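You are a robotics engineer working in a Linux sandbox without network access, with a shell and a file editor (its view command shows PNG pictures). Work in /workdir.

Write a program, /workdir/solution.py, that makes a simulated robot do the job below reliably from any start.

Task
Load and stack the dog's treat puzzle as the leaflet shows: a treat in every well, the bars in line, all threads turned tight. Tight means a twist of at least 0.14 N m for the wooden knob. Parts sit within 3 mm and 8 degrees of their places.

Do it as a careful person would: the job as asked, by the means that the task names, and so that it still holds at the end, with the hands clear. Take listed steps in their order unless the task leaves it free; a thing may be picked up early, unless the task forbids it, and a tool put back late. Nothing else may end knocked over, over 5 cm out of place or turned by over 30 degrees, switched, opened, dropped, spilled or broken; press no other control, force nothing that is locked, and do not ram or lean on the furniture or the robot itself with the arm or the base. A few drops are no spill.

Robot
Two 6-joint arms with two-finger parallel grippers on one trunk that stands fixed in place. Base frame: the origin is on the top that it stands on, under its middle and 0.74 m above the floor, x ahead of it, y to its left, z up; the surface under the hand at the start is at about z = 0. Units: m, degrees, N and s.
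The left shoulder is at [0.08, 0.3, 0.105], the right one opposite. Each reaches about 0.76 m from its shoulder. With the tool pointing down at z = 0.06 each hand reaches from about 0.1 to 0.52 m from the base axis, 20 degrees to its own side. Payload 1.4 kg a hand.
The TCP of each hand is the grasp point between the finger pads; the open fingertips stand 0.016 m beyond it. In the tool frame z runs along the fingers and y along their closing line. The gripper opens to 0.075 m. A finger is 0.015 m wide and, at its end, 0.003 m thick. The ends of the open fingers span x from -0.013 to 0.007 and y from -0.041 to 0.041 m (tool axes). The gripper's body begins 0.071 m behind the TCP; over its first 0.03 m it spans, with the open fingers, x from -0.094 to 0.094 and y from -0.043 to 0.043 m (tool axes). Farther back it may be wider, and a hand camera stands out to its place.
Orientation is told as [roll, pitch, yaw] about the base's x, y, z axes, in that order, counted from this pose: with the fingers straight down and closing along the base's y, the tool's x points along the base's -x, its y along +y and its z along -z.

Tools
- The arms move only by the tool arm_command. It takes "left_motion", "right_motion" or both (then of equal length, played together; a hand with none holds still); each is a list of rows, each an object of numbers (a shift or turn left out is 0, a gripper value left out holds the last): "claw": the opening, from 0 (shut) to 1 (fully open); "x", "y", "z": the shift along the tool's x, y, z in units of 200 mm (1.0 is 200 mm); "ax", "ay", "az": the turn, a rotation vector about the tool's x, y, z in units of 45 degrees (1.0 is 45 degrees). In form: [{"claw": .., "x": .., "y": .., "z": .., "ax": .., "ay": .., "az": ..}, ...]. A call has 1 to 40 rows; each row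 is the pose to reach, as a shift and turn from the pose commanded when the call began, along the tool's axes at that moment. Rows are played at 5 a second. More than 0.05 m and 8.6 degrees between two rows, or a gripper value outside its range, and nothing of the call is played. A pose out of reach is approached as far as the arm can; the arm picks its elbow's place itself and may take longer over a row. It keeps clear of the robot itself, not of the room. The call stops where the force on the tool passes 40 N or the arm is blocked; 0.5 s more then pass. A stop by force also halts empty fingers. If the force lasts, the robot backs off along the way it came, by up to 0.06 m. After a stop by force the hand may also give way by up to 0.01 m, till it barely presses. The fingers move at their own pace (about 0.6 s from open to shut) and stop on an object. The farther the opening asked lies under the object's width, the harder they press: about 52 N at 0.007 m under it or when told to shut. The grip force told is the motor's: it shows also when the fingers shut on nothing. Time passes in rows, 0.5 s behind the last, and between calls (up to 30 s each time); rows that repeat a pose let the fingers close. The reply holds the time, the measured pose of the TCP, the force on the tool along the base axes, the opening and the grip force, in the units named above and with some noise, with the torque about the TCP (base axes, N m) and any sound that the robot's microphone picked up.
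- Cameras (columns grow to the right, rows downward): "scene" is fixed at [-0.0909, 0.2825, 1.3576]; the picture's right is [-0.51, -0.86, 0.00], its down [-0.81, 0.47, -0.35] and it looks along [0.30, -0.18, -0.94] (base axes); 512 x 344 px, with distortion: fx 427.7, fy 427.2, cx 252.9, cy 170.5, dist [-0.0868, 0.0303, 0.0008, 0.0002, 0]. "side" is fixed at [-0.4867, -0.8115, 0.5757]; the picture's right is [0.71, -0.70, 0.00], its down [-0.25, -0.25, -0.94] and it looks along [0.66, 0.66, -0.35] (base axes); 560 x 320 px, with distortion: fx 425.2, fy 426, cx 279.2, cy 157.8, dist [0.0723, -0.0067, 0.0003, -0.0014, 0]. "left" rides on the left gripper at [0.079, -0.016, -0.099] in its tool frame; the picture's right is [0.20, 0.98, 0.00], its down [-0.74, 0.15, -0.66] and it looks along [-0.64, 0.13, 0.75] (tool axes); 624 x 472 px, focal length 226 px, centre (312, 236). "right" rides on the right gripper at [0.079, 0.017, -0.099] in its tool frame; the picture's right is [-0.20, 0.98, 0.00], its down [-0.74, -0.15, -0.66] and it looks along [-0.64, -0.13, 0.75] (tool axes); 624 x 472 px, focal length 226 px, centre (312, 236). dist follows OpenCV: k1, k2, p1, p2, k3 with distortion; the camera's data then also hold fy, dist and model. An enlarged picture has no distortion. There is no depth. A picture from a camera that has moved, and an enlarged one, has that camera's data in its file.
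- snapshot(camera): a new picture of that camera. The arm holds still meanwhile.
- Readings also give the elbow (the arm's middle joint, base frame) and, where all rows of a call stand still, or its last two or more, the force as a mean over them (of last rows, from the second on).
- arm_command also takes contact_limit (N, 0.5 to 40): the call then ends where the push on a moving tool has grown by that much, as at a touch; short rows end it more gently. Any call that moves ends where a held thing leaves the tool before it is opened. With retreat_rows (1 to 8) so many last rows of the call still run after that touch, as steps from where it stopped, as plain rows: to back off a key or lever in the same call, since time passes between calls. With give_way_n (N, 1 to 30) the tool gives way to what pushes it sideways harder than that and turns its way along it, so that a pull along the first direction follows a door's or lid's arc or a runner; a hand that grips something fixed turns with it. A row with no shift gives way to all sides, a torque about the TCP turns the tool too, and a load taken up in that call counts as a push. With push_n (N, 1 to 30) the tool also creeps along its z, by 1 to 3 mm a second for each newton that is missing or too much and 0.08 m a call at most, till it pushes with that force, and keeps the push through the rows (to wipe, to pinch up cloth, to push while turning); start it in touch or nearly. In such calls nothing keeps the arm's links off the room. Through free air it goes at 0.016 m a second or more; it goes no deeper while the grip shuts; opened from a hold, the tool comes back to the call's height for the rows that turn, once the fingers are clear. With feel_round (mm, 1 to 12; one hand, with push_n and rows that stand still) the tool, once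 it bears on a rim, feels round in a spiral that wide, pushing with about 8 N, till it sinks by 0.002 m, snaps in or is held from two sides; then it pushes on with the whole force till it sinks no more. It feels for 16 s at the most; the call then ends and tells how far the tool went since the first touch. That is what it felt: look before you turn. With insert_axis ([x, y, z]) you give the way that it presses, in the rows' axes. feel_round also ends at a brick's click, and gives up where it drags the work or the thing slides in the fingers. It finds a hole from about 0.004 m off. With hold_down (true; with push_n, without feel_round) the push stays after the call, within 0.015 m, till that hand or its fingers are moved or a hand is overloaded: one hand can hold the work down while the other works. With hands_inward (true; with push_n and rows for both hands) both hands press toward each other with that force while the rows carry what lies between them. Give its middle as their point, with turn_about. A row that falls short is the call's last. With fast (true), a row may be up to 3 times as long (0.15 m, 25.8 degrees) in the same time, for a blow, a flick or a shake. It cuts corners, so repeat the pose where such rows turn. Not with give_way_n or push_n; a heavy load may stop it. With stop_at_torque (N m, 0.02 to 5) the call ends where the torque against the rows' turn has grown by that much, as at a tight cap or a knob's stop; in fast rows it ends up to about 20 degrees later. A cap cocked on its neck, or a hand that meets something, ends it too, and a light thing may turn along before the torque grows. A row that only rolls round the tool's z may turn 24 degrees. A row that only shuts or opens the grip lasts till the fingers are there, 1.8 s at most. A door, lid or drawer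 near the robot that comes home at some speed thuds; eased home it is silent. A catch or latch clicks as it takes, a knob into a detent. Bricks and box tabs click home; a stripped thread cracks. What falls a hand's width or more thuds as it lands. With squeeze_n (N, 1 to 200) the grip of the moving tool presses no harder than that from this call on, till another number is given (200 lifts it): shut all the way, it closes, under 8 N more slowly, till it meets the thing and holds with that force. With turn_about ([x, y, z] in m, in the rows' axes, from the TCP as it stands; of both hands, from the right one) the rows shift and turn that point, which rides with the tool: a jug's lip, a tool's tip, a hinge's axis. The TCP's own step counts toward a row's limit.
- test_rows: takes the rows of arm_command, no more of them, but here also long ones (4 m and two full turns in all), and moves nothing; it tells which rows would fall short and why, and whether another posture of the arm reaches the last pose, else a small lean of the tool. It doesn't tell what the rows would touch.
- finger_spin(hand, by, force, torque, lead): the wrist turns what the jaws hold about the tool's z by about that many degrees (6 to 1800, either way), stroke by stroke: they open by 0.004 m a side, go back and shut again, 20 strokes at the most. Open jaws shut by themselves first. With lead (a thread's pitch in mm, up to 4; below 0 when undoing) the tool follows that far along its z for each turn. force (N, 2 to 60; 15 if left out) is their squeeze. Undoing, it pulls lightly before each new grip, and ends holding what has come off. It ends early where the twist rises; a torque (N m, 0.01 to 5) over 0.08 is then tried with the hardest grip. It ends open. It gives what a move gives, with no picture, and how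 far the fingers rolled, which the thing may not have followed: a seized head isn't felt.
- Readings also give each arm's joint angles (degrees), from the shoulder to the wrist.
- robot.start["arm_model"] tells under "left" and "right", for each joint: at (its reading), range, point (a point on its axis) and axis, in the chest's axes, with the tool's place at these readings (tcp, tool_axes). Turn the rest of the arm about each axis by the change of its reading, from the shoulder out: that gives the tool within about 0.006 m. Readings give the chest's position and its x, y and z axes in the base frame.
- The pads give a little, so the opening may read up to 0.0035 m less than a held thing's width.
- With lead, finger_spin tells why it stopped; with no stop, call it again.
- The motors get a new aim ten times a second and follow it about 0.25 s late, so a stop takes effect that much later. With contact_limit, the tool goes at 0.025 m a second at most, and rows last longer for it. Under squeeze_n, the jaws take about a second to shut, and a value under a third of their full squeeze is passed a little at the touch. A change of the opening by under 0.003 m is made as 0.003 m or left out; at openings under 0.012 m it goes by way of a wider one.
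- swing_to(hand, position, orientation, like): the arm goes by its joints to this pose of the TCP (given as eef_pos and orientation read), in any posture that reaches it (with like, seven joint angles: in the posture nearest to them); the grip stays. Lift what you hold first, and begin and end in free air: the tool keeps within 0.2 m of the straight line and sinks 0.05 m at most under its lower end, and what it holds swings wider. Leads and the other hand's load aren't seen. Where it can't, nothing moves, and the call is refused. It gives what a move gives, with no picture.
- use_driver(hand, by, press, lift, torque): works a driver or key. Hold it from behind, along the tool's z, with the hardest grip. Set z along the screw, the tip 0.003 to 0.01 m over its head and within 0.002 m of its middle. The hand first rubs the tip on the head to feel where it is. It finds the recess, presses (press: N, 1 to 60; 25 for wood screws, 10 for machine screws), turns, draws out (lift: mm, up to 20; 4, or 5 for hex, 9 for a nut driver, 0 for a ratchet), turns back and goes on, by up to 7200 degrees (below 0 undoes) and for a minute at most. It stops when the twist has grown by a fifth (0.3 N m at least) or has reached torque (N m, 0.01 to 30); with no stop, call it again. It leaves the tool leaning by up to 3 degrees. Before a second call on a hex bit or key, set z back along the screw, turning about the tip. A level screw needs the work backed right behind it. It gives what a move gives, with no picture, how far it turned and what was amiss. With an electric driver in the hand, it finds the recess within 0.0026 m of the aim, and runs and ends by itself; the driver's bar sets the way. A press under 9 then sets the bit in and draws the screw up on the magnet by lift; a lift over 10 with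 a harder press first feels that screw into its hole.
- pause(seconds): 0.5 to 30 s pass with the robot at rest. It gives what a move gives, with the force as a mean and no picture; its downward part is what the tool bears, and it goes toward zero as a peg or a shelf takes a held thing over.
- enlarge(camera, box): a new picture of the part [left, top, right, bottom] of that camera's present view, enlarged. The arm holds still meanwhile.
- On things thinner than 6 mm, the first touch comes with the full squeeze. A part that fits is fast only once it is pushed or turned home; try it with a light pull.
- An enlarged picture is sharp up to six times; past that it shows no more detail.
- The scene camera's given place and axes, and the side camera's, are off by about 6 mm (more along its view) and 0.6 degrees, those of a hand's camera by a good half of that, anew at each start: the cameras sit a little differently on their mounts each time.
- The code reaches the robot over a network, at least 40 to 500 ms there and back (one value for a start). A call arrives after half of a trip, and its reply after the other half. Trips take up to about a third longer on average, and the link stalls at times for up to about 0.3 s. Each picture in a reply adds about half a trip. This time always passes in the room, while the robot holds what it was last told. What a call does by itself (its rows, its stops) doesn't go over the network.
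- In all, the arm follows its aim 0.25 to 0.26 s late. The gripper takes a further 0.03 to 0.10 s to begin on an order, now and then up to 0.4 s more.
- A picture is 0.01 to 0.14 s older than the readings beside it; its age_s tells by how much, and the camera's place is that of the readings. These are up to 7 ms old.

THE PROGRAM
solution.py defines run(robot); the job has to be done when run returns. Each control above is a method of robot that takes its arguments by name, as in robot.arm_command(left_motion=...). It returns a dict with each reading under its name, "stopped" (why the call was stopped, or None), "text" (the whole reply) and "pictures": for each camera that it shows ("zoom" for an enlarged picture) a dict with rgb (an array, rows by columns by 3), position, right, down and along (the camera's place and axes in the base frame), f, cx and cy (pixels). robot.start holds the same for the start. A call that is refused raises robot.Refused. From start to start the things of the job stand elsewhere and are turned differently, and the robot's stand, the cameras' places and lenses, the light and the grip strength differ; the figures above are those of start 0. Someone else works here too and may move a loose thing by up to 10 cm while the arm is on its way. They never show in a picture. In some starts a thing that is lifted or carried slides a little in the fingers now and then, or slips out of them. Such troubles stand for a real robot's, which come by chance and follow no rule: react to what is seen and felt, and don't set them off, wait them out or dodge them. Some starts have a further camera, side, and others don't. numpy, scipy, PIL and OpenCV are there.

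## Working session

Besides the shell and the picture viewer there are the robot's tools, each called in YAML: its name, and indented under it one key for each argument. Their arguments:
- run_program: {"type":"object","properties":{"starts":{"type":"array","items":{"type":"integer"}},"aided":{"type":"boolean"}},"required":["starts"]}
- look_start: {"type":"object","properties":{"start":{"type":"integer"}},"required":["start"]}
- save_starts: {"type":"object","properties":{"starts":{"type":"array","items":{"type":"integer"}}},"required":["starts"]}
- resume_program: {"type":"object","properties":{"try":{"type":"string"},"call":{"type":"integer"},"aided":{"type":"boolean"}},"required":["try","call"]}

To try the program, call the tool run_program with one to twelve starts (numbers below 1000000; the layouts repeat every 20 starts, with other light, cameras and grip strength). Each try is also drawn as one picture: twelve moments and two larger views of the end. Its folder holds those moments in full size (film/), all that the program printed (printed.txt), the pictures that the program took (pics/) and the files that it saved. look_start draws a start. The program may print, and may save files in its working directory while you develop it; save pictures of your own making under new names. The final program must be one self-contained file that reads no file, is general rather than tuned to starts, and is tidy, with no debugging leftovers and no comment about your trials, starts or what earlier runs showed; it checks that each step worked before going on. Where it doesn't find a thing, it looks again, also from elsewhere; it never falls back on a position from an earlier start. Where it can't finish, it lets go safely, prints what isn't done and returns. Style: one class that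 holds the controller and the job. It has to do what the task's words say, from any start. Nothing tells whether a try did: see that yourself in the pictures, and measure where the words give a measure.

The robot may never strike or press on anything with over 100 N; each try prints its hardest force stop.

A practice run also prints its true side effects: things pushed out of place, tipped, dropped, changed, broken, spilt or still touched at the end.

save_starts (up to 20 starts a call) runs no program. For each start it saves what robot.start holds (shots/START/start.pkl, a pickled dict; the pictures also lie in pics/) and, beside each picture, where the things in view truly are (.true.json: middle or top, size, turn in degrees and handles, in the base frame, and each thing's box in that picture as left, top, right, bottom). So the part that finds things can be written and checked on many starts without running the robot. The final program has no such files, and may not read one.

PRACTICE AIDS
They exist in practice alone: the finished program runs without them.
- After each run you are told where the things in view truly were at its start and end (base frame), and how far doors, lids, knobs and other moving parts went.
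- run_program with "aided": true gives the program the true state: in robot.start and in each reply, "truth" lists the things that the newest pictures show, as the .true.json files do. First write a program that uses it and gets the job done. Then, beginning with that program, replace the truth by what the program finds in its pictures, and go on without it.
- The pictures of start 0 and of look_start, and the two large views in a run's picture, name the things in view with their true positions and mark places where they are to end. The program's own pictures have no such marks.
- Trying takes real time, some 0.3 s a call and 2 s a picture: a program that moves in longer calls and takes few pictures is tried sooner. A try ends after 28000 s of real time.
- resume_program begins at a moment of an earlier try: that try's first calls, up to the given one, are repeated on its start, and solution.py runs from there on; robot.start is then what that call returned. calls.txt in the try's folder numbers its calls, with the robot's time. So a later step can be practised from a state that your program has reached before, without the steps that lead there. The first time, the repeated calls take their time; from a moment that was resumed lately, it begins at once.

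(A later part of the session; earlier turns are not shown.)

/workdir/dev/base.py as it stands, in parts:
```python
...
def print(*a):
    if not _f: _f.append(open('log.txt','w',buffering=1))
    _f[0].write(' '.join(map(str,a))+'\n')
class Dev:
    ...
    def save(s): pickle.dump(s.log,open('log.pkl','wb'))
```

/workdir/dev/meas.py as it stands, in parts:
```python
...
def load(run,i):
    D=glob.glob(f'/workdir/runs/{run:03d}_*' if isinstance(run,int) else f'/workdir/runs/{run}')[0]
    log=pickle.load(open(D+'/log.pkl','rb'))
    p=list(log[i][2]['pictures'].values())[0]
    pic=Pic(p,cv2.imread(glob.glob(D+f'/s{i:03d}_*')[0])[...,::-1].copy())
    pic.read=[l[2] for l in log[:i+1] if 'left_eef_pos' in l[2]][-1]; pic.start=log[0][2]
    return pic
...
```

run_program:
  starts: [120,124,126,130,133,136,137,139,143,147,154,155]

```text
start 120: the program ran to its end; ended at 972 s after 346 calls; force stops 0; side effects: none; picture: runs/031_start120/film.png
truly, at the start (base frame, m): treat puzzle base middle [0.418, 0.101, 0.049], turned 71.0 degrees; beige dog treat middle [0.438, -0.123, 0.011], turned 59.0 degrees; beige dog treat middle [0.284, -0.226, 0.011], turned 173.0 degrees; blue treat bar middle [0.38, 0.38, 0.015], turned -90.0 degrees; brown dog treat middle [0.342, -0.178, 0.011], turned -154.0 degrees; brown dog treat middle [0.303, -0.294, 0.007], turned 94.0 degrees; yellow treat bar middle [0.465, 0.38, 0.015], turned -90.0 degrees; green dog treat middle [0.348, -0.129, 0.011], turned -95.0 degrees; green dog treat middle [0.37, -0.26, 0.011], turned 173.0 degrees; red cover bar middle [0.295, 0.38, 0.011], turned -90.0 degrees; wooden knob middle [0.452, -0.175, 0.02], turned 90.0 degrees; puzzle parts tray middle [0.38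, 0.38, 0.007], turned -90.0 degrees; dog treat tray middle [0.37, -0.175, 0.007], turned -90.0 degrees; leaflet middle [0.642, 0.096, 0.133], turned -90.0 degrees
truly, at the end (base frame, m): treat puzzle base middle [0.418, 0.101, 0.049], turned 71.0 degrees; beige dog treat middle [0.397, 0.038, 0.018], turned 71.0 degrees; beige dog treat middle [0.441, 0.167, 0.018], turned -110.0 degrees; blue treat bar middle [0.417, 0.101, 0.039], turned 71.0 degrees; brown dog treat middle [0.396, 0.038, 0.04], turned -109.0 degrees; brown dog treat middle [0.439, 0.166, 0.04], turned -109.0 degrees; yellow treat bar middle [0.417, 0.101, 0.061], turned 71.0 degrees; green dog treat middle [0.395, 0.037, 0.062], turned -109.0 degrees; green dog treat middle [0.439, 0.165, 0.062], turned 71.0 degrees; red cover bar middle [0.418, 0.101, 0.079], turned 71.0 degrees; wooden knob middle [0.418, 0.101, 0.103], turned 120.0 degrees; puzzle parts tray middle [0.38, 0.38, 0.007], turned -90.0 degrees
The puzzle is loaded, in line and tight.

start 124: the program ran to its end; ended at 769 s after 296 calls; force stops 0; side effects: none; picture: runs/031_start124/film.png
truly, at the start (base frame, m): treat puzzle base middle [0.335, 0.091, 0.049], turned 174.0 degrees; beige dog treat middle [0.307, -0.148, 0.011], turned -143.0 degrees; beige dog treat middle [0.226, -0.2, 0.011], turned -63.0 degrees; blue treat bar middle [0.33, 0.33, 0.015], turned -90.0 degrees; brown dog treat middle [0.349, -0.289, 0.011], turned 53.0 degrees; brown dog treat middle [0.334, -0.214, 0.011], turned 34.0 degrees; yellow treat bar middle [0.415, 0.33, 0.015], turned -90.0 degrees; green dog treat middle [0.279, -0.116, 0.011], turned -173.0 degrees; green dog treat middle [0.232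, -0.344, 0.007], turned -8.0 degrees; red cover bar middle [0.245, 0.33, 0.011], turned -90.0 degrees; wooden knob middle [0.4, -0.222, 0.02], turned 78.0 degrees; puzzle parts tray middle [0.33, 0.33, 0.007], turned -90.0 degrees; dog treat tray middle [0.32, -0.205, 0.007], turned -102.0 degrees; leaflet middle [0.587, 0.039, 0.133], turned -92.0 degrees
truly, at the end (base frame, m): treat puzzle base middle [0.335, 0.091, 0.049], turned 174.0 degrees; beige dog treat middle [0.269, 0.097, 0.018], turned 174.0 degrees; beige dog treat middle [0.403, 0.083, 0.018], turned 174.0 degrees; blue treat bar middle [0.334, 0.091, 0.039], turned 174.0 degrees; brown dog treat middle [0.267, 0.099, 0.04], turned -6.0 degrees; brown dog treat middle [0.402, 0.083, 0.04], turned -6.0 degrees; yellow treat bar middle [0.335, 0.091, 0.061], turned 174.0 degrees; green dog treat middle [0.402, 0.084, 0.062], turned 174.0 degrees; green dog treat middle [0.267, 0.099, 0.062], turned 173.0 degrees; red cover bar middle [0.334, 0.091, 0.079], turned 174.0 degrees; wooden knob middle [0.335, 0.091, 0.103], turned 120.0 degrees; puzzle parts tray middle [0.33, 0.33, 0.007], turned -90.0 degrees; dog treat tray middle [0.32, -0.205, 0.007], turned -102.0 degrees
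The puzzle is loaded, in line and tight.

start 126: the program ran to its end; ended at 953 s after 371 calls; force stops 0; side effects: none; picture: runs/031_start126/film.png
truly, at the start (base frame, m): treat puzzle base middle [0.336, 0.035, 0.049], turned -28.0 degrees; beige dog treat middle [0.415, -0.277, 0.011], turned 44.0 degrees; beige dog treat middle [0.397, -0.339, 0.007], turned -8.0 degrees; blue treat bar middle [0.38, 0.33, 0.015], turned -90.0 degrees; brown dog treat middle [0.296, -0.175, 0.011], turned -86.0 degrees; brown dog treat middle [0.331, -0.245, 0.011], turned -164.0 degrees; yellow treat bar middle [0.465, 0.33, 0.015], turned -90.0 degrees; green dog treat middle [0.35, -0.146, 0.011], turned 108.0 degrees; green dog treat middle [0.303, -0.309, 0.011], turned -178.0 degrees; red cover bar middle [0.295, 0.33, 0.011], turned -90.0 degrees; wooden knob middle [0.452, -0.225, 0.02], turned 90.0 degrees; puzzle parts tray middle [0.38, 0.33, 0.007], turned -90.0 degrees; dog treat tray middle [0.37, -0.225, 0.007], turned -90.0 degrees; leaflet middle [0.63, -0.041, 0.133], turned -90.0 degrees
truly, at the end (base frame, m): treat puzzle base middle [0.336, 0.035, 0.049], turned -28.0 degrees; beige dog treat middle [0.276, 0.067, 0.018], turned -27.0 degrees; beige dog treat middle [0.396, 0.003, 0.018], turned 152.0 degrees; blue treat bar middle [0.337, 0.035, 0.039], turned 152.0 degrees; brown dog treat middle [0.396, 0.004, 0.04], turned 153.0 degrees; brown dog treat middle [0.276, 0.067, 0.04], turned 153.0 degrees; yellow treat bar middle [0.336, 0.035, 0.061], turned 152.0 degrees; green dog treat middle [0.396, 0.004, 0.062], turned -28.0 degrees; green dog treat middle [0.276, 0.066, 0.062], turned -28.0 degrees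; red cover bar middle [0.337, 0.036, 0.079], turned 152.0 degrees; wooden knob middle [0.336, 0.035, 0.103], turned 141.0 degrees; puzzle parts tray middle [0.38, 0.33, 0.007], turned -90.0 degrees; dog treat tray middle [0.37, -0.225, 0.007], turned -90.0 degrees
Setback: the right arm was stopped on its way (stopped in row 6 (right hand): the held thing left the tool; the commanded pose is now the measured one)
The puzzle is loaded, in line and tight.

start 130: the program ran to its end; ended at 992 s after 413 calls; force stops 0; side effects: none; picture: runs/031_start130/film.png
truly, at the start (base frame, m): treat puzzle base middle [0.358, 0.088, 0.049], turned -91.0 degrees; beige dog treat middle [0.262, -0.061, 0.007], turned 18.0 degrees; beige dog treat middle [0.234, -0.186, 0.011], turned 163.0 degrees; blue treat bar middle [0.33, 0.38, 0.015], turned -90.0 degrees; brown dog treat middle [0.251, -0.144, 0.011], turned 12.0 degrees; brown dog treat middle [0.383, -0.297, 0.007], turned 98.0 degrees; yellow treat bar middle [0.415, 0.38, 0.015], turned -90.0 degrees; green dog treat middle [0.306, -0.197, 0.011], turned 179.0 degrees; green dog treat middle [0.344, -0.126, 0.011], turned 30.0 degrees; red cover bar middle [0.245, 0.38, 0.011], turned -90.0 degrees; wooden knob middle [0.402, -0.175, 0.02], turned 90.0 degrees; puzzle parts tray middle [0.33, 0.38, 0.007], turned -90.0 degrees; dog treat tray middle [0.32, -0.175, 0.007], turned -90.0 degrees; leaflet middle [0.586, 0.101, 0.133], turned -88.0 degrees; cooling tray middle [0.545, -0.33, -0.188], turned -90.0 degrees
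truly, at the end (base frame, m): treat puzzle base middle [0.358, 0.088, 0.049], turned -91.0 degrees; beige dog treat middle [0.356, 0.019, 0.018], turned 89.0 degrees; beige dog treat middle [0.358, 0.156, 0.018], turned 89.0 degrees; blue treat bar middle [0.358, 0.087, 0.039], turned 89.0 degrees; brown dog treat middle [0.357, 0.021, 0.04], turned 90.0 degrees; brown dog treat middle [0.359, 0.156, 0.04], turned 89.0 degrees; yellow treat bar middle [0.357, 0.087, 0.061], turned 89.0 degrees; green dog treat middle [0.358, 0.155, 0.062], turned 89.0 degrees; green dog treat middle [0.356, 0.02, 0.062], turned 89.0 degrees; red cover bar middle [0.358, 0.088, 0.079], turned 89.0 degrees; wooden knob middle [0.358, 0.088, 0.103], turned 139.0 degrees; puzzle parts tray middle [0.33, 0.38, 0.007], turned -90.0 degrees
Setback: the left arm was stopped on its way (stopped in row 7 (left hand): the held thing left the tool; the commanded pose is now the measured one)
Setback: the left arm was stopped (stopped in row 6 (left hand): the held thing left the tool; the commanded pose is now the measured one)
The puzzle is loaded, in line and tight.

start 133: the program ran to its end; ended at 974 s after 402 calls; force stops 0; side effects: none; picture: runs/031_start133/film.png
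truly, at the start (base frame, m): treat puzzle base middle [0.403, -0.006, 0.049], turned -106.0 degrees; beige dog treat middle [0.41, -0.205, 0.011], turned -64.0 degrees; beige dog treat middle [0.296, -0.321, 0.011], turned -95.0 degrees; blue treat bar middle [0.38, 0.28, 0.015], turned -90.0 degrees; brown dog treat middle [0.275, -0.228, 0.011], turned 126.0 degrees; brown dog treat middle [0.348, -0.325, 0.011], turned -86.0 degrees; yellow treat bar middle [0.465, 0.28, 0.015], turned -90.0 degrees; green dog treat middle [0.348, -0.229, 0.011], turned -95.0 degrees; green dog treat middle [0.424, -0.351, 0.011], turned 14.0 degrees; red cover bar middle [0.295, 0.28, 0.011], turned -90.0 degrees; wooden knob middle [0.452, -0.275, 0.02], turned 90.0 degrees; puzzle parts tray middle [0.38, 0.28, 0.007], turned -90.0 degrees; dog treat tray middle [0.37, -0.275, 0.007], turned -90.0 degrees; leaflet middle [0.623, -0.086, 0.133], turned -91.0 degrees
truly, at the end (base frame, m): treat puzzle base middle [0.403, -0.006, 0.049], turned -106.0 degrees; beige dog treat middle [0.384, -0.069, 0.018], turned -106.0 degrees; beige dog treat middle [0.423, 0.061, 0.018], turned -105.0 degrees; blue treat bar middle [0.403, -0.006, 0.039], turned -106.0 degrees; brown dog treat middle [0.422, 0.059, 0.04], turned 74.0 degrees; brown dog treat middle [0.385, -0.071, 0.04], turned 74.0 degrees; yellow treat bar middle [0.403, -0.006, 0.061], turned -106.0 degrees; green dog treat middle [0.421, 0.059, 0.062], turned -106.0 degrees; green dog treat middle [0.384, -0.071, 0.062], turned 74.0 degrees; red cover bar middle [0.403, -0.005, 0.079], turned -106.0 degrees; wooden knob middle [0.403, -0.006, 0.103], turned 118.0 degrees; dog treat tray middle [0.37, -0.275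, 0.007], turned -90.0 degrees
Setback: the right arm was stopped on its way (stopped in row 14 (right hand): the held thing left the tool; the commanded pose is now the measured one)
Setback: the beige treat 2 isn't where it should be
Setback: the right arm was stopped on its way (None)
Setback: the right arm was stopped on its way (stopped in row 4 (right hand): the held thing left the tool; the commanded pose is now the measured one)
The puzzle is loaded, in line and tight.

start 136: the program ran to its end; ended at 811 s after 289 calls; force stops 0; side effects: none; picture: runs/031_start136/film.png
truly, at the start (base frame, m): treat puzzle base middle [0.27, 0.055, 0.049], turned 21.0 degrees; beige dog treat middle [0.291, -0.211, 0.011], turned 164.0 degrees; beige dog treat middle [0.276, -0.299, 0.011], turned -93.0 degrees; blue treat bar middle [0.28, 0.33, 0.015], turned -90.0 degrees; brown dog treat middle [0.193, -0.158, 0.011], turned 87.0 degrees; brown dog treat middle [0.271, -0.107, 0.007], turned 122.0 degrees; yellow treat bar middle [0.365, 0.33, 0.015], turned -90.0 degrees; green dog treat middle [0.248, -0.179, 0.011], turned -95.0 degrees; green dog treat middle [0.335, -0.347, 0.007], turned -68.0 degrees; red cover bar middle [0.195, 0.33, 0.011], turned -90.0 degrees; wooden knob middle [0.352, -0.225, 0.02], turned 90.0 degrees; puzzle parts tray middle [0.28, 0.33, 0.007], turned -90.0 degrees; dog treat tray middle [0.27, -0.225, 0.007], turned -90.0 degrees; leaflet middle [0.533, 0.043, 0.133], turned -90.0 degrees
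truly, at the end (base frame, m): treat puzzle base middle [0.27, 0.055, 0.049], turned 21.0 degrees; beige dog treat middle [0.334, 0.079, 0.018], turned -159.0 degrees; beige dog treat middle [0.207, 0.031, 0.018], turned -158.0 degrees; blue treat bar middle [0.271, 0.055, 0.039], turned -160.0 degrees; brown dog treat middle [0.334, 0.079, 0.04], turned 20.0 degrees; brown dog treat middle [0.207, 0.031, 0.04], turned 21.0 degrees; yellow treat bar middle [0.27, 0.055, 0.061], turned -159.0 degrees; green dog treat middle [0.334, 0.079, 0.062], turned -159.0 degrees; green dog treat middle [0.206, 0.032, 0.062], turned 21.0 degrees; red cover bar middle [0.27, 0.055, 0.079], turned 21.0 degrees; wooden knob middle [0.27, 0.055, 0.103], turned 148.0 degrees; puzzle parts tray middle [0.28, 0.33, 0.007], turned -90.0 degrees; dog treat tray middle [0.27, -0.225, 0.007], turned -90.0 degrees
The puzzle is loaded, in line and tight.

start 137: the program ran to its end; ended at 775 s after 286 calls; force stops 0; side effects: none; picture: runs/031_start137/film.png
truly, at the start (base frame, m): treat puzzle base middle [0.28, -0.028, 0.049], turned 167.0 degrees; beige dog treat middle [0.245, -0.223, 0.011], turned 86.0 degrees; beige dog treat middle [0.309, -0.271, 0.011], turned 137.0 degrees; blue treat bar middle [0.33, 0.28, 0.015], turned -90.0 degrees; brown dog treat middle [0.36, -0.319, 0.011], turned -129.0 degrees; brown dog treat middle [0.242, -0.392, 0.007], turned 21.0 degrees; yellow treat bar middle [0.415, 0.28, 0.015], turned -90.0 degrees; green dog treat middle [0.248, -0.305, 0.011], turned 173.0 degrees; green dog treat middle [0.308, -0.321, 0.011], turned 35.0 degrees; red cover bar middle [0.245, 0.28, 0.011], turned -90.0 degrees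; wooden knob middle [0.406, -0.259, 0.02], turned 94.0 degrees; puzzle parts tray middle [0.33, 0.28, 0.007], turned -90.0 degrees; dog treat tray middle [0.325, -0.265, 0.007], turned -86.0 degrees; leaflet middle [0.584, 0.093, 0.133], turned -88.0 degrees
truly, at the end (base frame, m): treat puzzle base middle [0.28, -0.028, 0.049], turned 167.0 degrees; beige dog treat middle [0.347, -0.043, 0.018], turned -12.0 degrees; beige dog treat middle [0.214, -0.014, 0.018], turned 167.0 degrees; blue treat bar middle [0.28, -0.028, 0.039], turned -13.0 degrees; brown dog treat middle [0.213, -0.014, 0.04], turned 168.0 degrees; brown dog treat middle [0.346, -0.043, 0.04], turned -12.0 degrees; yellow treat bar middle [0.28, -0.028, 0.061], turned -13.0 degrees; green dog treat middle [0.346, -0.042, 0.062], turned 167.0 degrees; green dog treat middle [0.213, -0.014, 0.062], turned -11.0 degrees; red cover bar middle [0.28, -0.029, 0.079], turned -13.0 degrees; wooden knob middle [0.28, -0.028, 0.103], turned 122.0 degrees; dog treat tray middle [0.325, -0.265, 0.007], turned -86.0 degrees; puzzle parts tray middle [0.33, 0.28, 0.007], turned -90.0 degrees
The puzzle is loaded, in line and tight.

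start 139: the program ran to its end; ended at 724 s after 273 calls; force stops 0; side effects: none; picture: runs/031_start139/film.png
truly, at the start (base frame, m): treat puzzle base middle [0.318, -0.024, 0.049], turned 7.0 degrees; beige dog treat middle [0.374, -0.395, 0.007], turned -77.0 degrees; beige dog treat middle [0.275, -0.298, 0.011], turned 3.0 degrees; blue treat bar middle [0.38, 0.28, 0.015], turned -90.0 degrees; brown dog treat middle [0.333, -0.235, 0.011], turned -119.0 degrees; brown dog treat middle [0.35, -0.289, 0.011], turned -82.0 degrees; yellow treat bar middle [0.465, 0.28, 0.015], turned -90.0 degrees; green dog treat middle [0.442, -0.2, 0.011], turned 69.0 degrees; green dog treat middle [0.289, -0.156, 0.007], turned -18.0 degrees; red cover bar middle [0.295, 0.28, 0.011], turned -90.0 degrees; wooden knob middle [0.452, -0.275, 0.02], turned 90.0 degrees; puzzle parts tray middle [0.38, 0.28, 0.007], turned -90.0 degrees; dog treat tray middle [0.37, -0.275, 0.007], turned -90.0 degrees; perch tray middle [0.3, 0.42, -0.188], turned -90.0 degrees; leaflet middle [0.63, -0.01, 0.133], turned -90.0 degrees; ice pop stand middle [0.595, 0.43, -0.171], turned -90.0 degrees
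truly, at the end (base frame, m): treat puzzle base middle [0.318, -0.024, 0.049], turned 7.0 degrees; beige dog treat middle [0.252, -0.032, 0.018], turned 8.0 degrees; blue treat bar middle [0.319, -0.024, 0.039], turned 7.0 degrees; brown dog treat middle [0.251, -0.032, 0.04], turned -172.0 degrees; brown dog treat middle [0.385, -0.016, 0.04], turned 7.0 degrees; yellow treat bar middle [0.319, -0.023, 0.061], turned 7.0 degrees; green dog treat middle [0.25, -0.031, 0.062], turned 7.0 degrees; green dog treat middle [0.385, -0.015, 0.062], turned 7.0 degrees; red cover bar middle [0.318, -0.023, 0.079], turned 7.0 degrees; wooden knob middle [0.318, -0.024, 0.103], turned 114.0 degrees; puzzle parts tray middle [0.38, 0.28, 0.007], turned -90.0 degrees; dog treat tray middle [0.37, -0.275, 0.007], turned -90.0 degrees; perch tray middle [0.3, 0.42, -0.188], turned -90.0 degrees
The puzzle is loaded, in line and tight.

start 143: the program ran to its end; ended at 779 s after 305 calls; force stops 0; side effects: none; picture: runs/031_start143/film.png
truly, at the start (base frame, m): treat puzzle base middle [0.313, 0.054, 0.049], turned 167.0 degrees; beige dog treat middle [0.411, -0.101, 0.011], turned 75.0 degrees; beige dog treat middle [0.344, -0.214, 0.011], turned -138.0 degrees; blue treat bar middle [0.38, 0.38, 0.015], turned -90.0 degrees; brown dog treat middle [0.296, -0.125, 0.011], turned -86.0 degrees; brown dog treat middle [0.289, -0.293, 0.007], turned 172.0 degrees; yellow treat bar middle [0.465, 0.38, 0.015], turned -90.0 degrees; green dog treat middle [0.348, -0.129, 0.011], turned -95.0 degrees; green dog treat middle [0.444, -0.26, 0.011], turned -176.0 degrees; red cover bar middle [0.295, 0.38, 0.011], turned -90.0 degrees;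 wooden knob middle [0.452, -0.175, 0.02], turned 90.0 degrees; puzzle parts tray middle [0.38, 0.38, 0.007], turned -90.0 degrees; dog treat tray middle [0.37, -0.175, 0.007], turned -90.0 degrees; leaflet middle [0.636, 0.026, 0.133], turned -91.0 degrees
truly, at the end (base frame, m): treat puzzle base middle [0.313, 0.054, 0.049], turned 167.0 degrees; beige dog treat middle [0.379, 0.038, 0.018], turned -13.0 degrees; beige dog treat middle [0.246, 0.07, 0.018], turned 168.0 degrees; blue treat bar middle [0.313, 0.053, 0.039], turned 167.0 degrees; brown dog treat middle [0.379, 0.038, 0.04], turned 167.0 degrees; yellow treat bar middle [0.313, 0.054, 0.061], turned 168.0 degrees; green dog treat middle [0.379, 0.04, 0.062], turned 169.0 degrees; green dog treat middle [0.246, 0.068, 0.062], turned 166.0 degrees; red cover bar middle [0.313, 0.054, 0.079], turned 167.0 degrees; wooden knob middle [0.313, 0.054, 0.103], turned 129.0 degrees; puzzle parts tray middle [0.38, 0.38, 0.007], turned -90.0 degrees
The puzzle is loaded, in line and tight.

start 147: the program ran to its end; ended at 892 s after 322 calls; force stops 0; side effects: none; picture: runs/031_start147/film.png
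truly, at the start (base frame, m): treat puzzle base middle [0.317, 0.083, 0.049], turned 58.0 degrees; beige dog treat middle [0.356, -0.179, 0.011], turned 95.0 degrees; beige dog treat middle [0.255, -0.256, 0.011], turned 53.0 degrees; blue treat bar middle [0.33, 0.38, 0.015], turned -90.0 degrees; brown dog treat middle [0.238, -0.159, 0.011], turned -105.0 degrees; brown dog treat middle [0.277, -0.17, 0.011], turned 88.0 degrees; yellow treat bar middle [0.415, 0.38, 0.015], turned -90.0 degrees; green dog treat middle [0.314, -0.12, 0.011], turned 81.0 degrees; green dog treat middle [0.364, -0.266, 0.011], turned -30.0 degrees; red cover bar middle [0.245, 0.38, 0.011], turned -90.0 degrees; wooden knob middle [0.399, -0.191, 0.02], turned 88.0 degrees; puzzle parts tray middle [0.33, 0.38, 0.007], turned -90.0 degrees; dog treat tray middle [0.317, -0.188, 0.007], turned -92.0 degrees; leaflet middle [0.582, 0.068, 0.133], turned -90.0 degrees
truly, at the end (base frame, m): treat puzzle base middle [0.317, 0.083, 0.049], turned 58.0 degrees; beige dog treat middle [0.281, 0.026, 0.018], turned 59.0 degrees; beige dog treat middle [0.352, 0.141, 0.018], turned 59.0 degrees; blue treat bar middle [0.316, 0.083, 0.039], turned 58.0 degrees; brown dog treat middle [0.282, 0.026, 0.04], turned -121.0 degrees; brown dog treat middle [0.352, 0.14, 0.04], turned -121.0 degrees; yellow treat bar middle [0.316, 0.083, 0.061], turned 58.0 degrees; green dog treat middle [0.281, 0.026, 0.062], turned 58.0 degrees; green dog treat middle [0.352, 0.139, 0.062], turned -123.0 degrees; red cover bar middle [0.317, 0.083, 0.079], turned 59.0 degrees; wooden knob middle [0.317, 0.083, 0.103], turned 127.0 degrees; puzzle parts tray middle [0.33, 0.38, 0.007], turned -90.0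 degrees
Setback: the beige treat 2 isn't where it should be
The puzzle is loaded, in line and tight.

start 154: the program ran to its end; ended at 821 s after 292 calls; force stops 0; side effects: none; picture: runs/031_start154/film.png
truly, at the start (base frame, m): treat puzzle base middle [0.326, -0.008, 0.049], turned 68.0 degrees; beige dog treat middle [0.403, -0.251, 0.011], turned 0.0 degrees; beige dog treat middle [0.276, -0.359, 0.011], turned 4.0 degrees; blue treat bar middle [0.38, 0.28, 0.015], turned -90.0 degrees; brown dog treat middle [0.37, -0.202, 0.011], turned 134.0 degrees; brown dog treat middle [0.387, -0.346, 0.011], turned -168.0 degrees; yellow treat bar middle [0.465, 0.28, 0.015], turned -90.0 degrees; green dog treat middle [0.303, -0.278, 0.011], turned 129.0 degrees; green dog treat middle [0.281, -0.205, 0.011], turned 163.0 degrees; red cover bar middle [0.295, 0.28, 0.011], turned -90.0 degrees; wooden knob middle [0.452, -0.275, 0.02], turned 90.0 degrees; puzzle parts tray middle [0.38, 0.28, 0.007], turned -90.0 degrees; dog treat tray middle [0.37, -0.275, 0.007], turned -90.0 degrees; leaflet middle [0.63, -0.01, 0.133], turned -90.0 degrees
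truly, at the end (base frame, m): treat puzzle base middle [0.326, -0.008, 0.049], turned 68.0 degrees; beige dog treat middle [0.35, 0.055, 0.018], turned 69.0 degrees; beige dog treat middle [0.301, -0.071, 0.018], turned 69.0 degrees; blue treat bar middle [0.326, -0.009, 0.039], turned -112.0 degrees; brown dog treat middle [0.301, -0.071, 0.04], turned -111.0 degrees; brown dog treat middle [0.351, 0.054, 0.04], turned -111.0 degrees; yellow treat bar middle [0.326, -0.009, 0.061], turned -112.0 degrees; green dog treat middle [0.301, -0.071, 0.062], turned -111.0 degrees; green dog treat middle [0.351, 0.055, 0.062], turned -111.0 degrees; red cover bar middle [0.326, -0.009, 0.079], turned -112.0 degrees; wooden knob middle [0.326, -0.008, 0.103], turned 122.0 degrees; dog treat tray middle [0.37, -0.275, 0.007], turned -90.0 degrees; puzzle parts tray middle [0.38, 0.28, 0.007], turned -90.0 degrees
The puzzle is loaded, in line and tight.

start 155: the program ran to its end; ended at 846 s after 308 calls; force stops 0; side effects: none; picture: runs/031_start155/film.png
truly, at the start (base frame, m): treat puzzle base middle [0.28, 0.112, 0.049], turned 36.0 degrees; beige dog treat middle [0.386, -0.103, 0.011], turned -146.0 degrees; beige dog treat middle [0.234, -0.198, 0.011], turned 104.0 degrees; blue treat bar middle [0.33, 0.38, 0.015], turned -90.0 degrees; brown dog treat middle [0.276, -0.133, 0.011], turned -110.0 degrees; brown dog treat middle [0.346, -0.254, 0.011], turned 83.0 degrees; yellow treat bar middle [0.415, 0.38, 0.015], turned -90.0 degrees; green dog treat middle [0.336, -0.144, 0.011], turned -63.0 degrees; green dog treat middle [0.279, -0.293, 0.007], turned -148.0 degrees; red cover bar middle [0.245, 0.38, 0.011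], turned -90.0 degrees; wooden knob middle [0.402, -0.175, 0.02], turned 90.0 degrees; puzzle parts tray middle [0.33, 0.38, 0.007], turned -90.0 degrees; dog treat tray middle [0.32, -0.175, 0.007], turned -90.0 degrees; leaflet middle [0.584, 0.091, 0.133], turned -90.0 degrees; lemon bar middle [0.545, -0.375, -0.179], turned -92.0 degrees; cooling tray middle [0.545, -0.33, -0.188], turned -90.0 degrees
truly, at the end (base frame, m): treat puzzle base middle [0.28, 0.112, 0.049], turned 36.0 degrees; beige dog treat middle [0.226, 0.074, 0.018], turned -144.0 degrees; beige dog treat middle [0.335, 0.15, 0.018], turned -144.0 degrees; blue treat bar middle [0.28, 0.111, 0.039], turned -144.0 degrees; brown dog treat middle [0.334, 0.151, 0.04], turned 35.0 degrees; brown dog treat middle [0.225, 0.072, 0.04], turned 36.0 degrees; yellow treat bar middle [0.28, 0.112, 0.061], turned -144.0 degrees; green dog treat middle [0.334, 0.152, 0.062], turned 36.0 degrees; green dog treat middle [0.226, 0.072, 0.062], turned -143.0 degrees; red cover bar middle [0.28, 0.112, 0.079], turned -144.0 degrees; wooden knob middle [0.28, 0.112, 0.103], turned 121.0 degrees; puzzle parts tray middle [0.33, 0.38, 0.007], turned -90.0 degrees
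Setback: the red bar isn't in the fingers
The puzzle is loaded, in line and tight.
```

```bash
cd /workdir; ls runs/031_start133 runs/031_start133/film | head -40; python3 - <<'E'
import numpy as np
D={120:((418,101,71),[(397,38,71),(441,167,-110),(396,38,-109),(439,166,-109),(395,37,-109),(439,165,71)],[(417,101,71),(417,101,71),(418,101,71)]),
124:((335,91,174),[(269,97,174),(403,83,174),(267,99,-6),(402,83,-6),(402,84,174),(267,99,173)],[(334,91,174),(335,91,174),(334,91,174)]),
126:((336,35,-28),[(276,67,-27),(396,3,152),(396,4,153),(276,67,153),(396,4,-28),(276,66,-28)],[(337,35,152),(336,35,152),(337,36,152)]),
130:((358,88,-91),[(356,19,89),(358,156,89),(357,21,90),(359,156,89),(358,155,89),(356,20,89)],[(358,87,89),(357,87,89),(358,88,89)]),
133:((403,-6,-106),[(384,-69,-106),(423,61,-105),(422,59,74),(385,-71,74),(421,59,-106),(384,-71,74)],[(403,-6,-106),(403,-6,-106),(403,-5,-106)]),
136:((270,55,21),[(334,79,-159),(207,31,-158),(334,79,20),(207,31,21),(334,79,-159),(206,32,21)],[(271,55,-160),(270,55,-159),(270,55,21)]),
137:((280,-28,167),[(347,-43,-12),(214,-14,167),(213,-14,168),(346,-43,-12),(346,-42,167),(213,-14,-11)],[(280,-28,-13),(280,-28,-13),(280,-29,-13)]),
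139:((318,-24,7),[(252,-32,8),(251,-32,-172),(385,-16,7),(250,-31,7),(385,-15,7)],[(319,-24,7),(319,-23,7),(318,-23,7)]),
143:((313,54,167),[(379,38,-13),(246,70,168),(379,38,167),(379,40,169),(246,68,166)],[(313,53,167),(313,54,168),(313,54,167)]),
147:((317,83,58),[(281,26,59),(352,141,59),(282,26,-121),(352,140,-121),(281,26,58),(352,139,-123)],[(316,83,58),(316,83,58),(317,83,59)]),
154:((326,-8,68),[(350,55,69),(301,-71,69),(301,-71,-111),(351,54,-111),(301,-71,-111),(351,55,-111)],[(326,-9,-112),(326,-9,-112),(326,-9,-112)]),
155:((280,112,36),[(226,74,-144),(335,150,-144),(334,151,35),(225,72,36),(334,152,36),(226,72,-143)],[(280,111,-144),(280,112,-144),(280,112,-144)])}
w=lambda a:abs((a+90)%180-90)
for s,(b,T,B) in D.items():
    c=np.array(b[:2]);u=68*np.array([np.cos(np.radians(b[2])),np.sin(np.radians(b[2]))])
    print(s,'treats mm',[round(float(min(np.linalg.norm(t[:2]-c-k*u) for k in (1,-1))),1) for t in map(np.array,T)],'bars',[round(float(np.linalg.norm(np.array(t[:2])-c)),1) for t in B],'max deg',max(w(t[2]-b[2]) for t in T+B))
E
```

```text
runs/031_start133:
calls.txt
film
film.png
pics
printed.txt
solution.py

runs/031_start133/film:
00_0s.png
01_56s.png
02_82s.png
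03_128s.png
04_165s.png
05_234s.png
06_294s.png
07_413s.png
08_517s.png
09_719s.png
10_868s.png
11_974s.png
120 treats mm [1.7, 1.9, 1.3, 1.3, 0.9, 1.2] bars [1.0, 1.0, 0.0] max deg 1
124 treats mm [2.0, 1.0, 1.0, 1.1, 0.6, 1.0] bars [1.0, 0.0, 1.0] max deg 1
126 treats mm [0.1, 0.1, 0.9, 0.1, 0.9, 0.9] bars [1.0, 0.0, 1.4] max deg 1
130 treats mm [1.3, 1.2, 1.0, 0.2, 1.5, 0.8] bars [1.0, 1.4, 0.0] max deg 1
133 treats mm [2.4, 2.1, 0.4, 0.8, 0.8, 0.4] bars [0.0, 0.0, 1.0] max deg 1
136 treats mm [0.6, 0.6, 0.6, 0.6, 0.6, 1.5] bars [1.0, 0.0, 0.0] max deg 1
137 treats mm [0.8, 1.3, 1.5, 0.4, 1.3, 1.5] bars [0.0, 0.0, 1.0] max deg 2
139 treats mm [1.5, 0.6, 0.6, 1.4, 0.9] bars [1.0, 1.4, 1.0] max deg 1
143 treats mm [0.7, 1.0, 0.7, 1.3, 1.5] bars [1.0, 0.0, 0.0] max deg 2
147 treats mm [0.7, 1.1, 1.2, 1.2, 0.7, 2.0] bars [1.0, 1.0, 0.0] max deg 1
154 treats mm [1.5, 0.5, 0.5, 1.2, 0.5, 0.5] bars [1.0, 1.0, 1.0] max deg 1
155 treats mm [2.2, 2.0, 1.4, 0.0, 1.0, 1.0] bars [1.0, 0.0, 0.0] max deg 1
```

View /workdir/runs/031_start133/film.png

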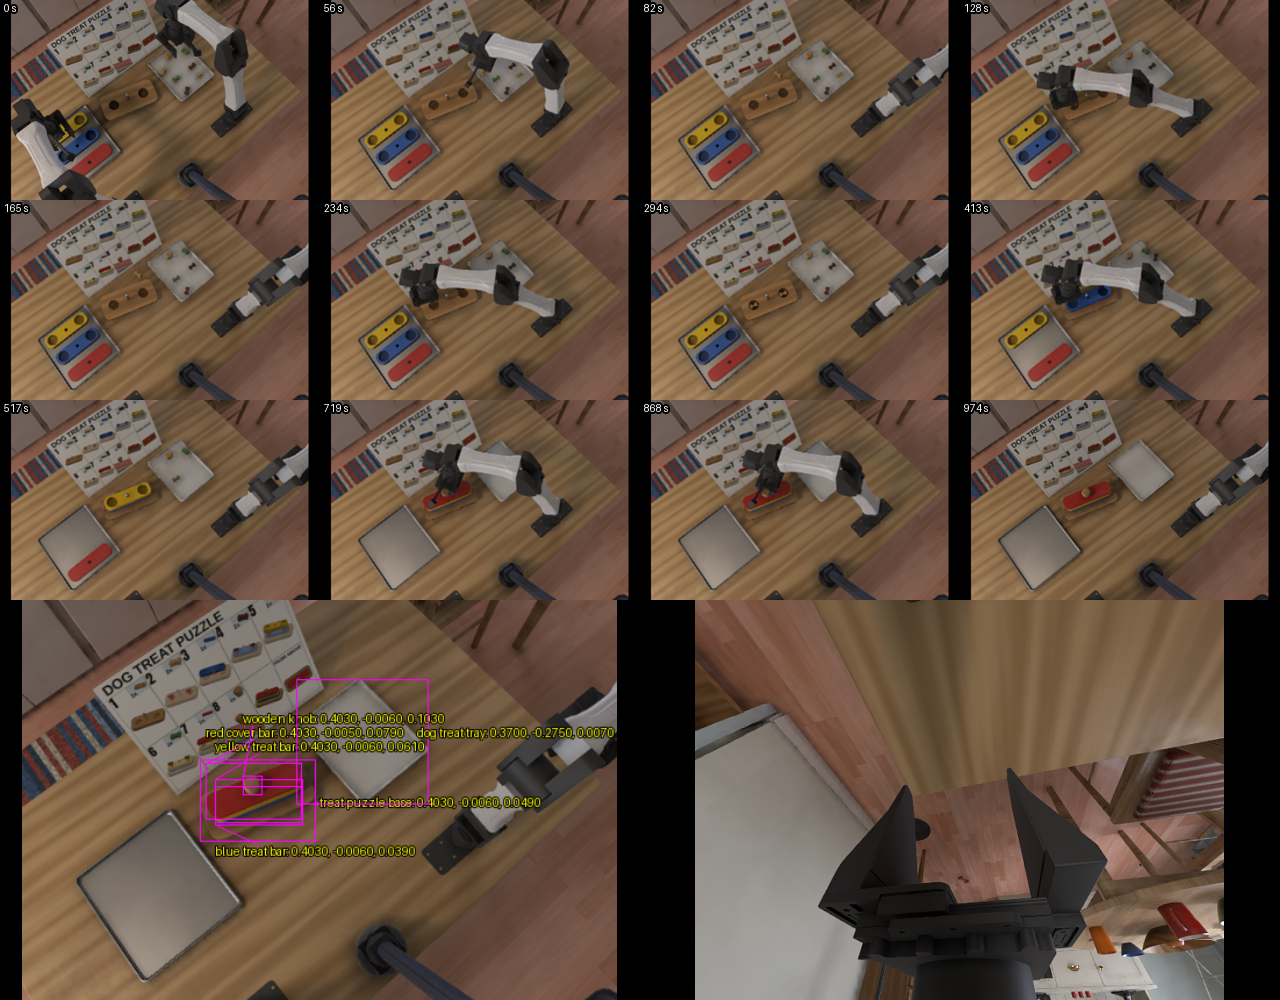

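```bash
cd /workdir && ls runs/031_start139/pics | grep png | tr '\n' ' '; echo; ls runs/031_start143/pics | grep png | tr '\n' ' '; echo; grep -n "" runs/031_start133/printed.txt; cat mont.py | head -20
```

```text
000_left.png 000_right.png 000_scene.png 000_side.png 004_zoom.png 005_zoom.png 007_zoom.png 008_zoom.png 009_zoom.png 010_zoom.png 011_zoom.png 012_zoom.png 015_zoom.png 016_zoom.png 018_zoom.png 023_zoom.png 024_zoom.png 026_zoom.png 029_zoom.png 037_zoom.png 038_zoom.png 050_zoom.png 053_zoom.png 062_zoom.png 063_zoom.png 076_zoom.png 081_zoom.png 088_zoom.png 089_zoom.png 099_zoom.png 103_zoom.png 110_zoom.png 111_zoom.png 121_zoom.png 123_zoom.png 130_zoom.png 131_zoom.png 139_zoom.png 143_zoom.png 150_zoom.png 151_zoom.png 160_zoom.png 164_zoom.png 171_zoom.png 172_zoom.png 183_zoom.png 185_zoom.png 192_zoom.png 193_zoom.png 201_zoom.png 205_zoom.png 212_zoom.png 213_zoom.png 221_zoom.png 225_zoom.png 231_zoom.png 232_zoom.png 242_zoom.png 244_zoom.png 318_zoom.png 
000_left.png 000_right.png 000_scene.png 000_side.png 004_zoom.png 005_zoom.png 007_zoom.png 008_zoom.png 009_zoom.png 010_zoom.png 011_zoom.png 012_zoom.png 015_zoom.png 016_zoom.png 018_zoom.png 023_zoom.png 024_zoom.png 026_zoom.png 029_zoom.png 037_zoom.png 038_zoom.png 048_zoom.png 050_zoom.png 058_zoom.png 059_zoom.png 072_zoom.png 076_zoom.png 084_zoom.png 085_zoom.png 094_zoom.png 098_zoom.png 106_zoom.png 107_zoom.png 125_zoom.png 127_zoom.png 134_zoom.png 135_zoom.png 151_zoom.png 155_zoom.png 163_zoom.png 164_zoom.png 174_zoom.png 177_zoom.png 184_zoom.png 185_zoom.png 208_zoom.png 210_zoom.png 224_zoom.png 230_zoom.png 231_zoom.png 240_zoom.png 242_zoom.png 249_zoom.png 250_zoom.png 258_zoom.png 262_zoom.png 268_zoom.png 269_zoom.png 279_zoom.png 282_zoom.png 351_zoom.png 
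1:Setback: the right arm was stopped on its way (stopped in row 14 (right hand): the held thing left the tool; the commanded pose is now the measured one)
2:Setback: the beige treat 2 isn't where it should be
3:Setback: the right arm was stopped on its way (None)
4:Setback: the right arm was stopped on its way (stopped in row 4 (right hand): the held thing left the tool; the commanded pose is now the measured one)
5:The puzzle is loaded, in line and tight.
import sys
from PIL import Image
def mont(files,out,cols=3,scale=1.0):
    ims=[Image.open(f).convert('RGB') for f in files]
    ims=[i.resize((int(i.width*scale),int(i.height*scale)),Image.LANCZOS) for i in ims]
    w=max(i.width for i in ims);h=max(i.height for i in ims)
    W=Image.new('RGB',(w*min(cols,len(ims)),h*((len(ims)+cols-1)//cols)))
    for k,i in enumerate(ims): W.paste(i,((k%cols)*w,(k//cols)*h))
    W.save(out)
if __name__=='__main__':
    mont(sys.argv[4:],sys.argv[1],int(sys.argv[2]),float(sys.argv[3]))
```

```bash
cd /workdir && a=runs/031_start139/pics; b=runs/031_start143/pics; python3 mont.py view/m.png 3 0.55 $a/050_zoom.png $a/076_zoom.png $a/318_zoom.png $b/125_zoom.png $b/151_zoom.png $b/351_zoom.png
```

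```text
(no output)
```

View /workdir/view/m.png

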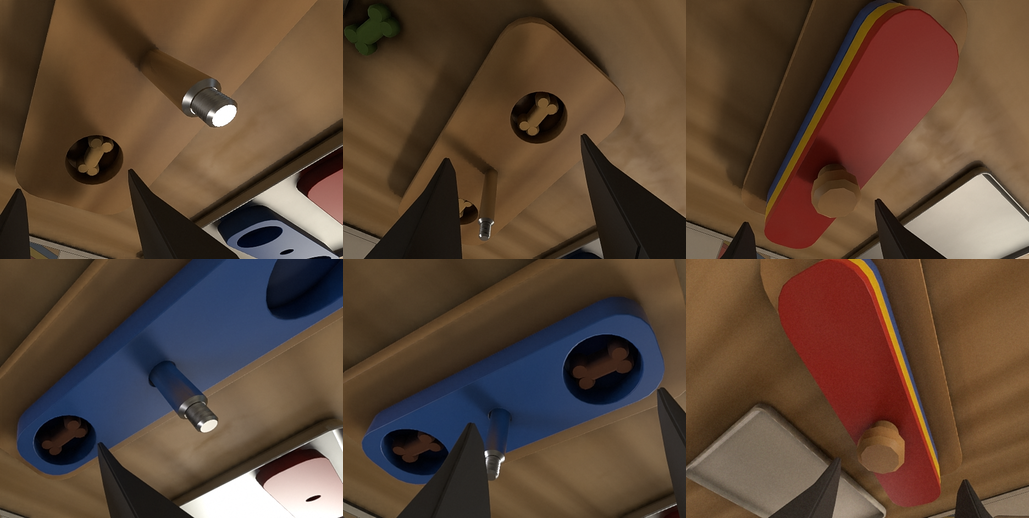

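```bash
cd /workdir && python3 - <<'E'
import json,glob
calls=[l.split() for l in open('runs/031_start133/calls.txt')]
en=[c for c in calls if c[-1]=='enlarge']
fs=sorted(glob.glob('runs/031_start133/pics/*_zoom.json'))
print(len(en),len(fs))
for c,f in list(zip(en,fs))[12:62]:
    j=json.load(open(f)); p=j['position']
    print(c[0],c[1],f[-13:-10],'scene' if p[2]>1 else [round(x,2) for x in p],end=' | ')
E
head -3 runs/031_start133/calls.txt
```

```text
134 134
19 48.0 024 [0.31, -0.09, 0.21] | 21 51.1 026 [0.26, -0.28, 0.23] | 23 55.8 029 [0.38, -0.1, 0.12] | 31 75.4 040 scene | 32 75.7 041 scene | 33 76.0 042 scene | 34 76.3 043 scene | 35 76.6 044 scene | 36 76.9 045 scene | 37 77.2 046 scene | 38 77.4 047 scene | 39 79.8 048 scene | 40 82.3 049 scene | 41 84.7 051 scene | 42 87.1 052 scene | 43 89.6 053 scene | 44 91.8 055 scene | 45 94.0 056 scene | 46 96.0 057 scene | 47 98.5 059 scene | 49 106.3 062 [0.38, -0.15, 0.18] | 51 111.6 064 [0.26, -0.43, 0.12] | 58 126.1 073 [0.38, -0.04, 0.13] | 59 126.4 074 [0.38, -0.04, 0.13] | 66 138.1 083 [0.33, -0.02, 0.15] | 67 138.7 084 [0.33, -0.02, 0.15] | 69 146.2 087 scene | 70 146.4 088 scene | 71 146.7 089 scene | 72 147.1 090 scene | 73 147.4 091 scene | 74 147.7 092 scene | 75 148.0 093 scene | 76 148.2 094 scene | 77 150.6 095 scene | 78 152.9 096 scene | 79 155.3 097 scene | 80 157.6 099 scene | 81 160.0 100 scene | 82 162.4 101 scene | 83 164.9 102 scene | 84 166.8 104 scene | 85 169.0 105 scene | 87 177.2 108 [0.31, -0.14, 0.18] | 90 186.7 112 scene | 91 186.9 113 scene | 92 187.2 114 scene | 93 187.6 115 scene | 94 187.9 116 scene | 95 188.2 117 scene | 1 4.6 s arm_command
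2 9.2 s arm_command
3 9.3 s enlarge
```

```bash
cd /workdir && python3 - <<'E'
import json,glob
calls=[l.split() for l in open('runs/031_start133/calls.txt')]
en=[c for c in calls if c[-1]=='enlarge']
fs=sorted(glob.glob('runs/031_start133/pics/*_zoom.json'))
for c,f in list(zip(en,fs))[12:100]:
    j=json.load(open(f)); p=j['position']
    if p[2]<1: print(c[0],c[1],f[-13:-10],[round(x,2) for x in p],end=' | ')
E
sed -n '22,31p;58,69p;85,90p' runs/031_start133/calls.txt | tr '\n' ';'
a=runs/031_start133/pics; python3 mont.py view/m.png 4 0.5 $a/062_zoom.png $a/064_zoom.png $a/073_zoom.png $a/074_zoom.png $a/083_zoom.png $a/084_zoom.png $a/089_zoom.png $a/108_zoom.png
```

```text
19 48.0 024 [0.31, -0.09, 0.21] | 21 51.1 026 [0.26, -0.28, 0.23] | 23 55.8 029 [0.38, -0.1, 0.12] | 49 106.3 062 [0.38, -0.15, 0.18] | 51 111.6 064 [0.26, -0.43, 0.12] | 58 126.1 073 [0.38, -0.04, 0.13] | 59 126.4 074 [0.38, -0.04, 0.13] | 66 138.1 083 [0.33, -0.02, 0.15] | 67 138.7 084 [0.33, -0.02, 0.15] | 87 177.2 108 [0.31, -0.14, 0.18] | 108 216.8 132 [0.32, -0.14, 0.18] | 110 221.5 135 [0.28, -0.15, 0.14] | 117 234.3 143 [0.38, -0.04, 0.13] | 118 234.7 144 [0.38, -0.04, 0.13] | 128 250.0 155 [0.33, -0.02, 0.16] | 130 253.9 157 [0.37, -0.12, 0.13] | 137 266.2 165 [0.35, -0.17, 0.14] | 138 266.5 166 [0.35, -0.17, 0.14] | 153 288.1 182 [0.3, -0.12, 0.2] | 156 302.0 186 [0.36, 0.4, 0.1] | 162 313.7 193 [0.37, 0.14, 0.18] | 163 314.1 194 [0.37, 0.14, 0.18] | 173 334.6 205 [0.31, 0.08, 0.21] | 176 345.8 208 [0.36, -0.22, 0.12] | 22 55.7 s arm_command;23 55.8 s enlarge;24 57.6 s arm_command;25 59.5 s arm_command;26 62.1 s arm_command;27 63.9 s arm_command;28 68.0 s arm_command;29 69.7 s arm_command;30 75.3 s arm_command;31 75.4 s enlarge;58 126.1 s enlarge;59 126.4 s enlarge;60 128.3 s arm_command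;61 130.7 s arm_command;62 132.3 s arm_command;63 133.9 s arm_command;64 135.8 s arm_command;65 138.0 s arm_command;66 138.1 s enlarge;67 138.7 s enlarge;68 146.1 s arm_command;69 146.2 s enlarge;85 169.0 s enlarge;86 177.1 s arm_command;87 177.2 s enlarge;88 180.5 s arm_command;89 186.6 s arm_command;90 186.7 s enlarge;
```

View /workdir/view/m.png

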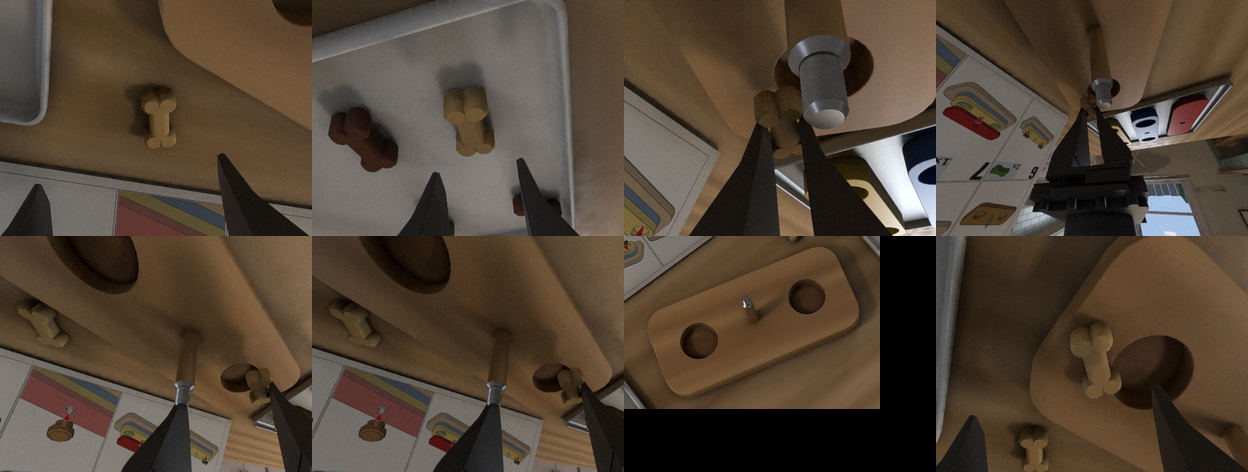

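```bash
cd /workdir && python3 - <<'E'
from PIL import Image
a='runs/031_start133/pics/%03d_zoom.png'
crops=[(73,(200,130,440,370)),(83,(440,220,600,380)),(108,(230,130,510,410)),(132,(150,80,470,400))]
W=Image.new('RGB',(1280,320))
for k,(n,b) in enumerate(crops): W.paste(Image.open(a%n).convert('RGB').crop(b).resize((320,320),Image.LANCZOS).point(lambda v:int(255*(v/255)**.7)),(320*k,0))
W.save('view/m.png')
E
cat > solution.py <<'E'
def run(robot):
    def show(tag, r):
        print(tag, r['right_eef_pos'], r['right_orientation'], r['right_force'], r['right_opening'], r['right_grip_force'], r.get('stopped'))
    def look():
        r = robot.enlarge(camera='right', box=[208, 157, 416, 315])
        print([(t['centre'], t['yaw'], t['tilt']) for t in r['truth'] if 'beige' in t['name']])
    show('start', robot.start); look()
    show('open', robot.arm_command(right_motion=[{'claw': 0.023 / 0.075}] * 4)); look()
    show('up', robot.arm_command(right_motion=[{'z': -0.03 * i} for i in range(1, 5)])); look()
E
```

```text
(no output)
```

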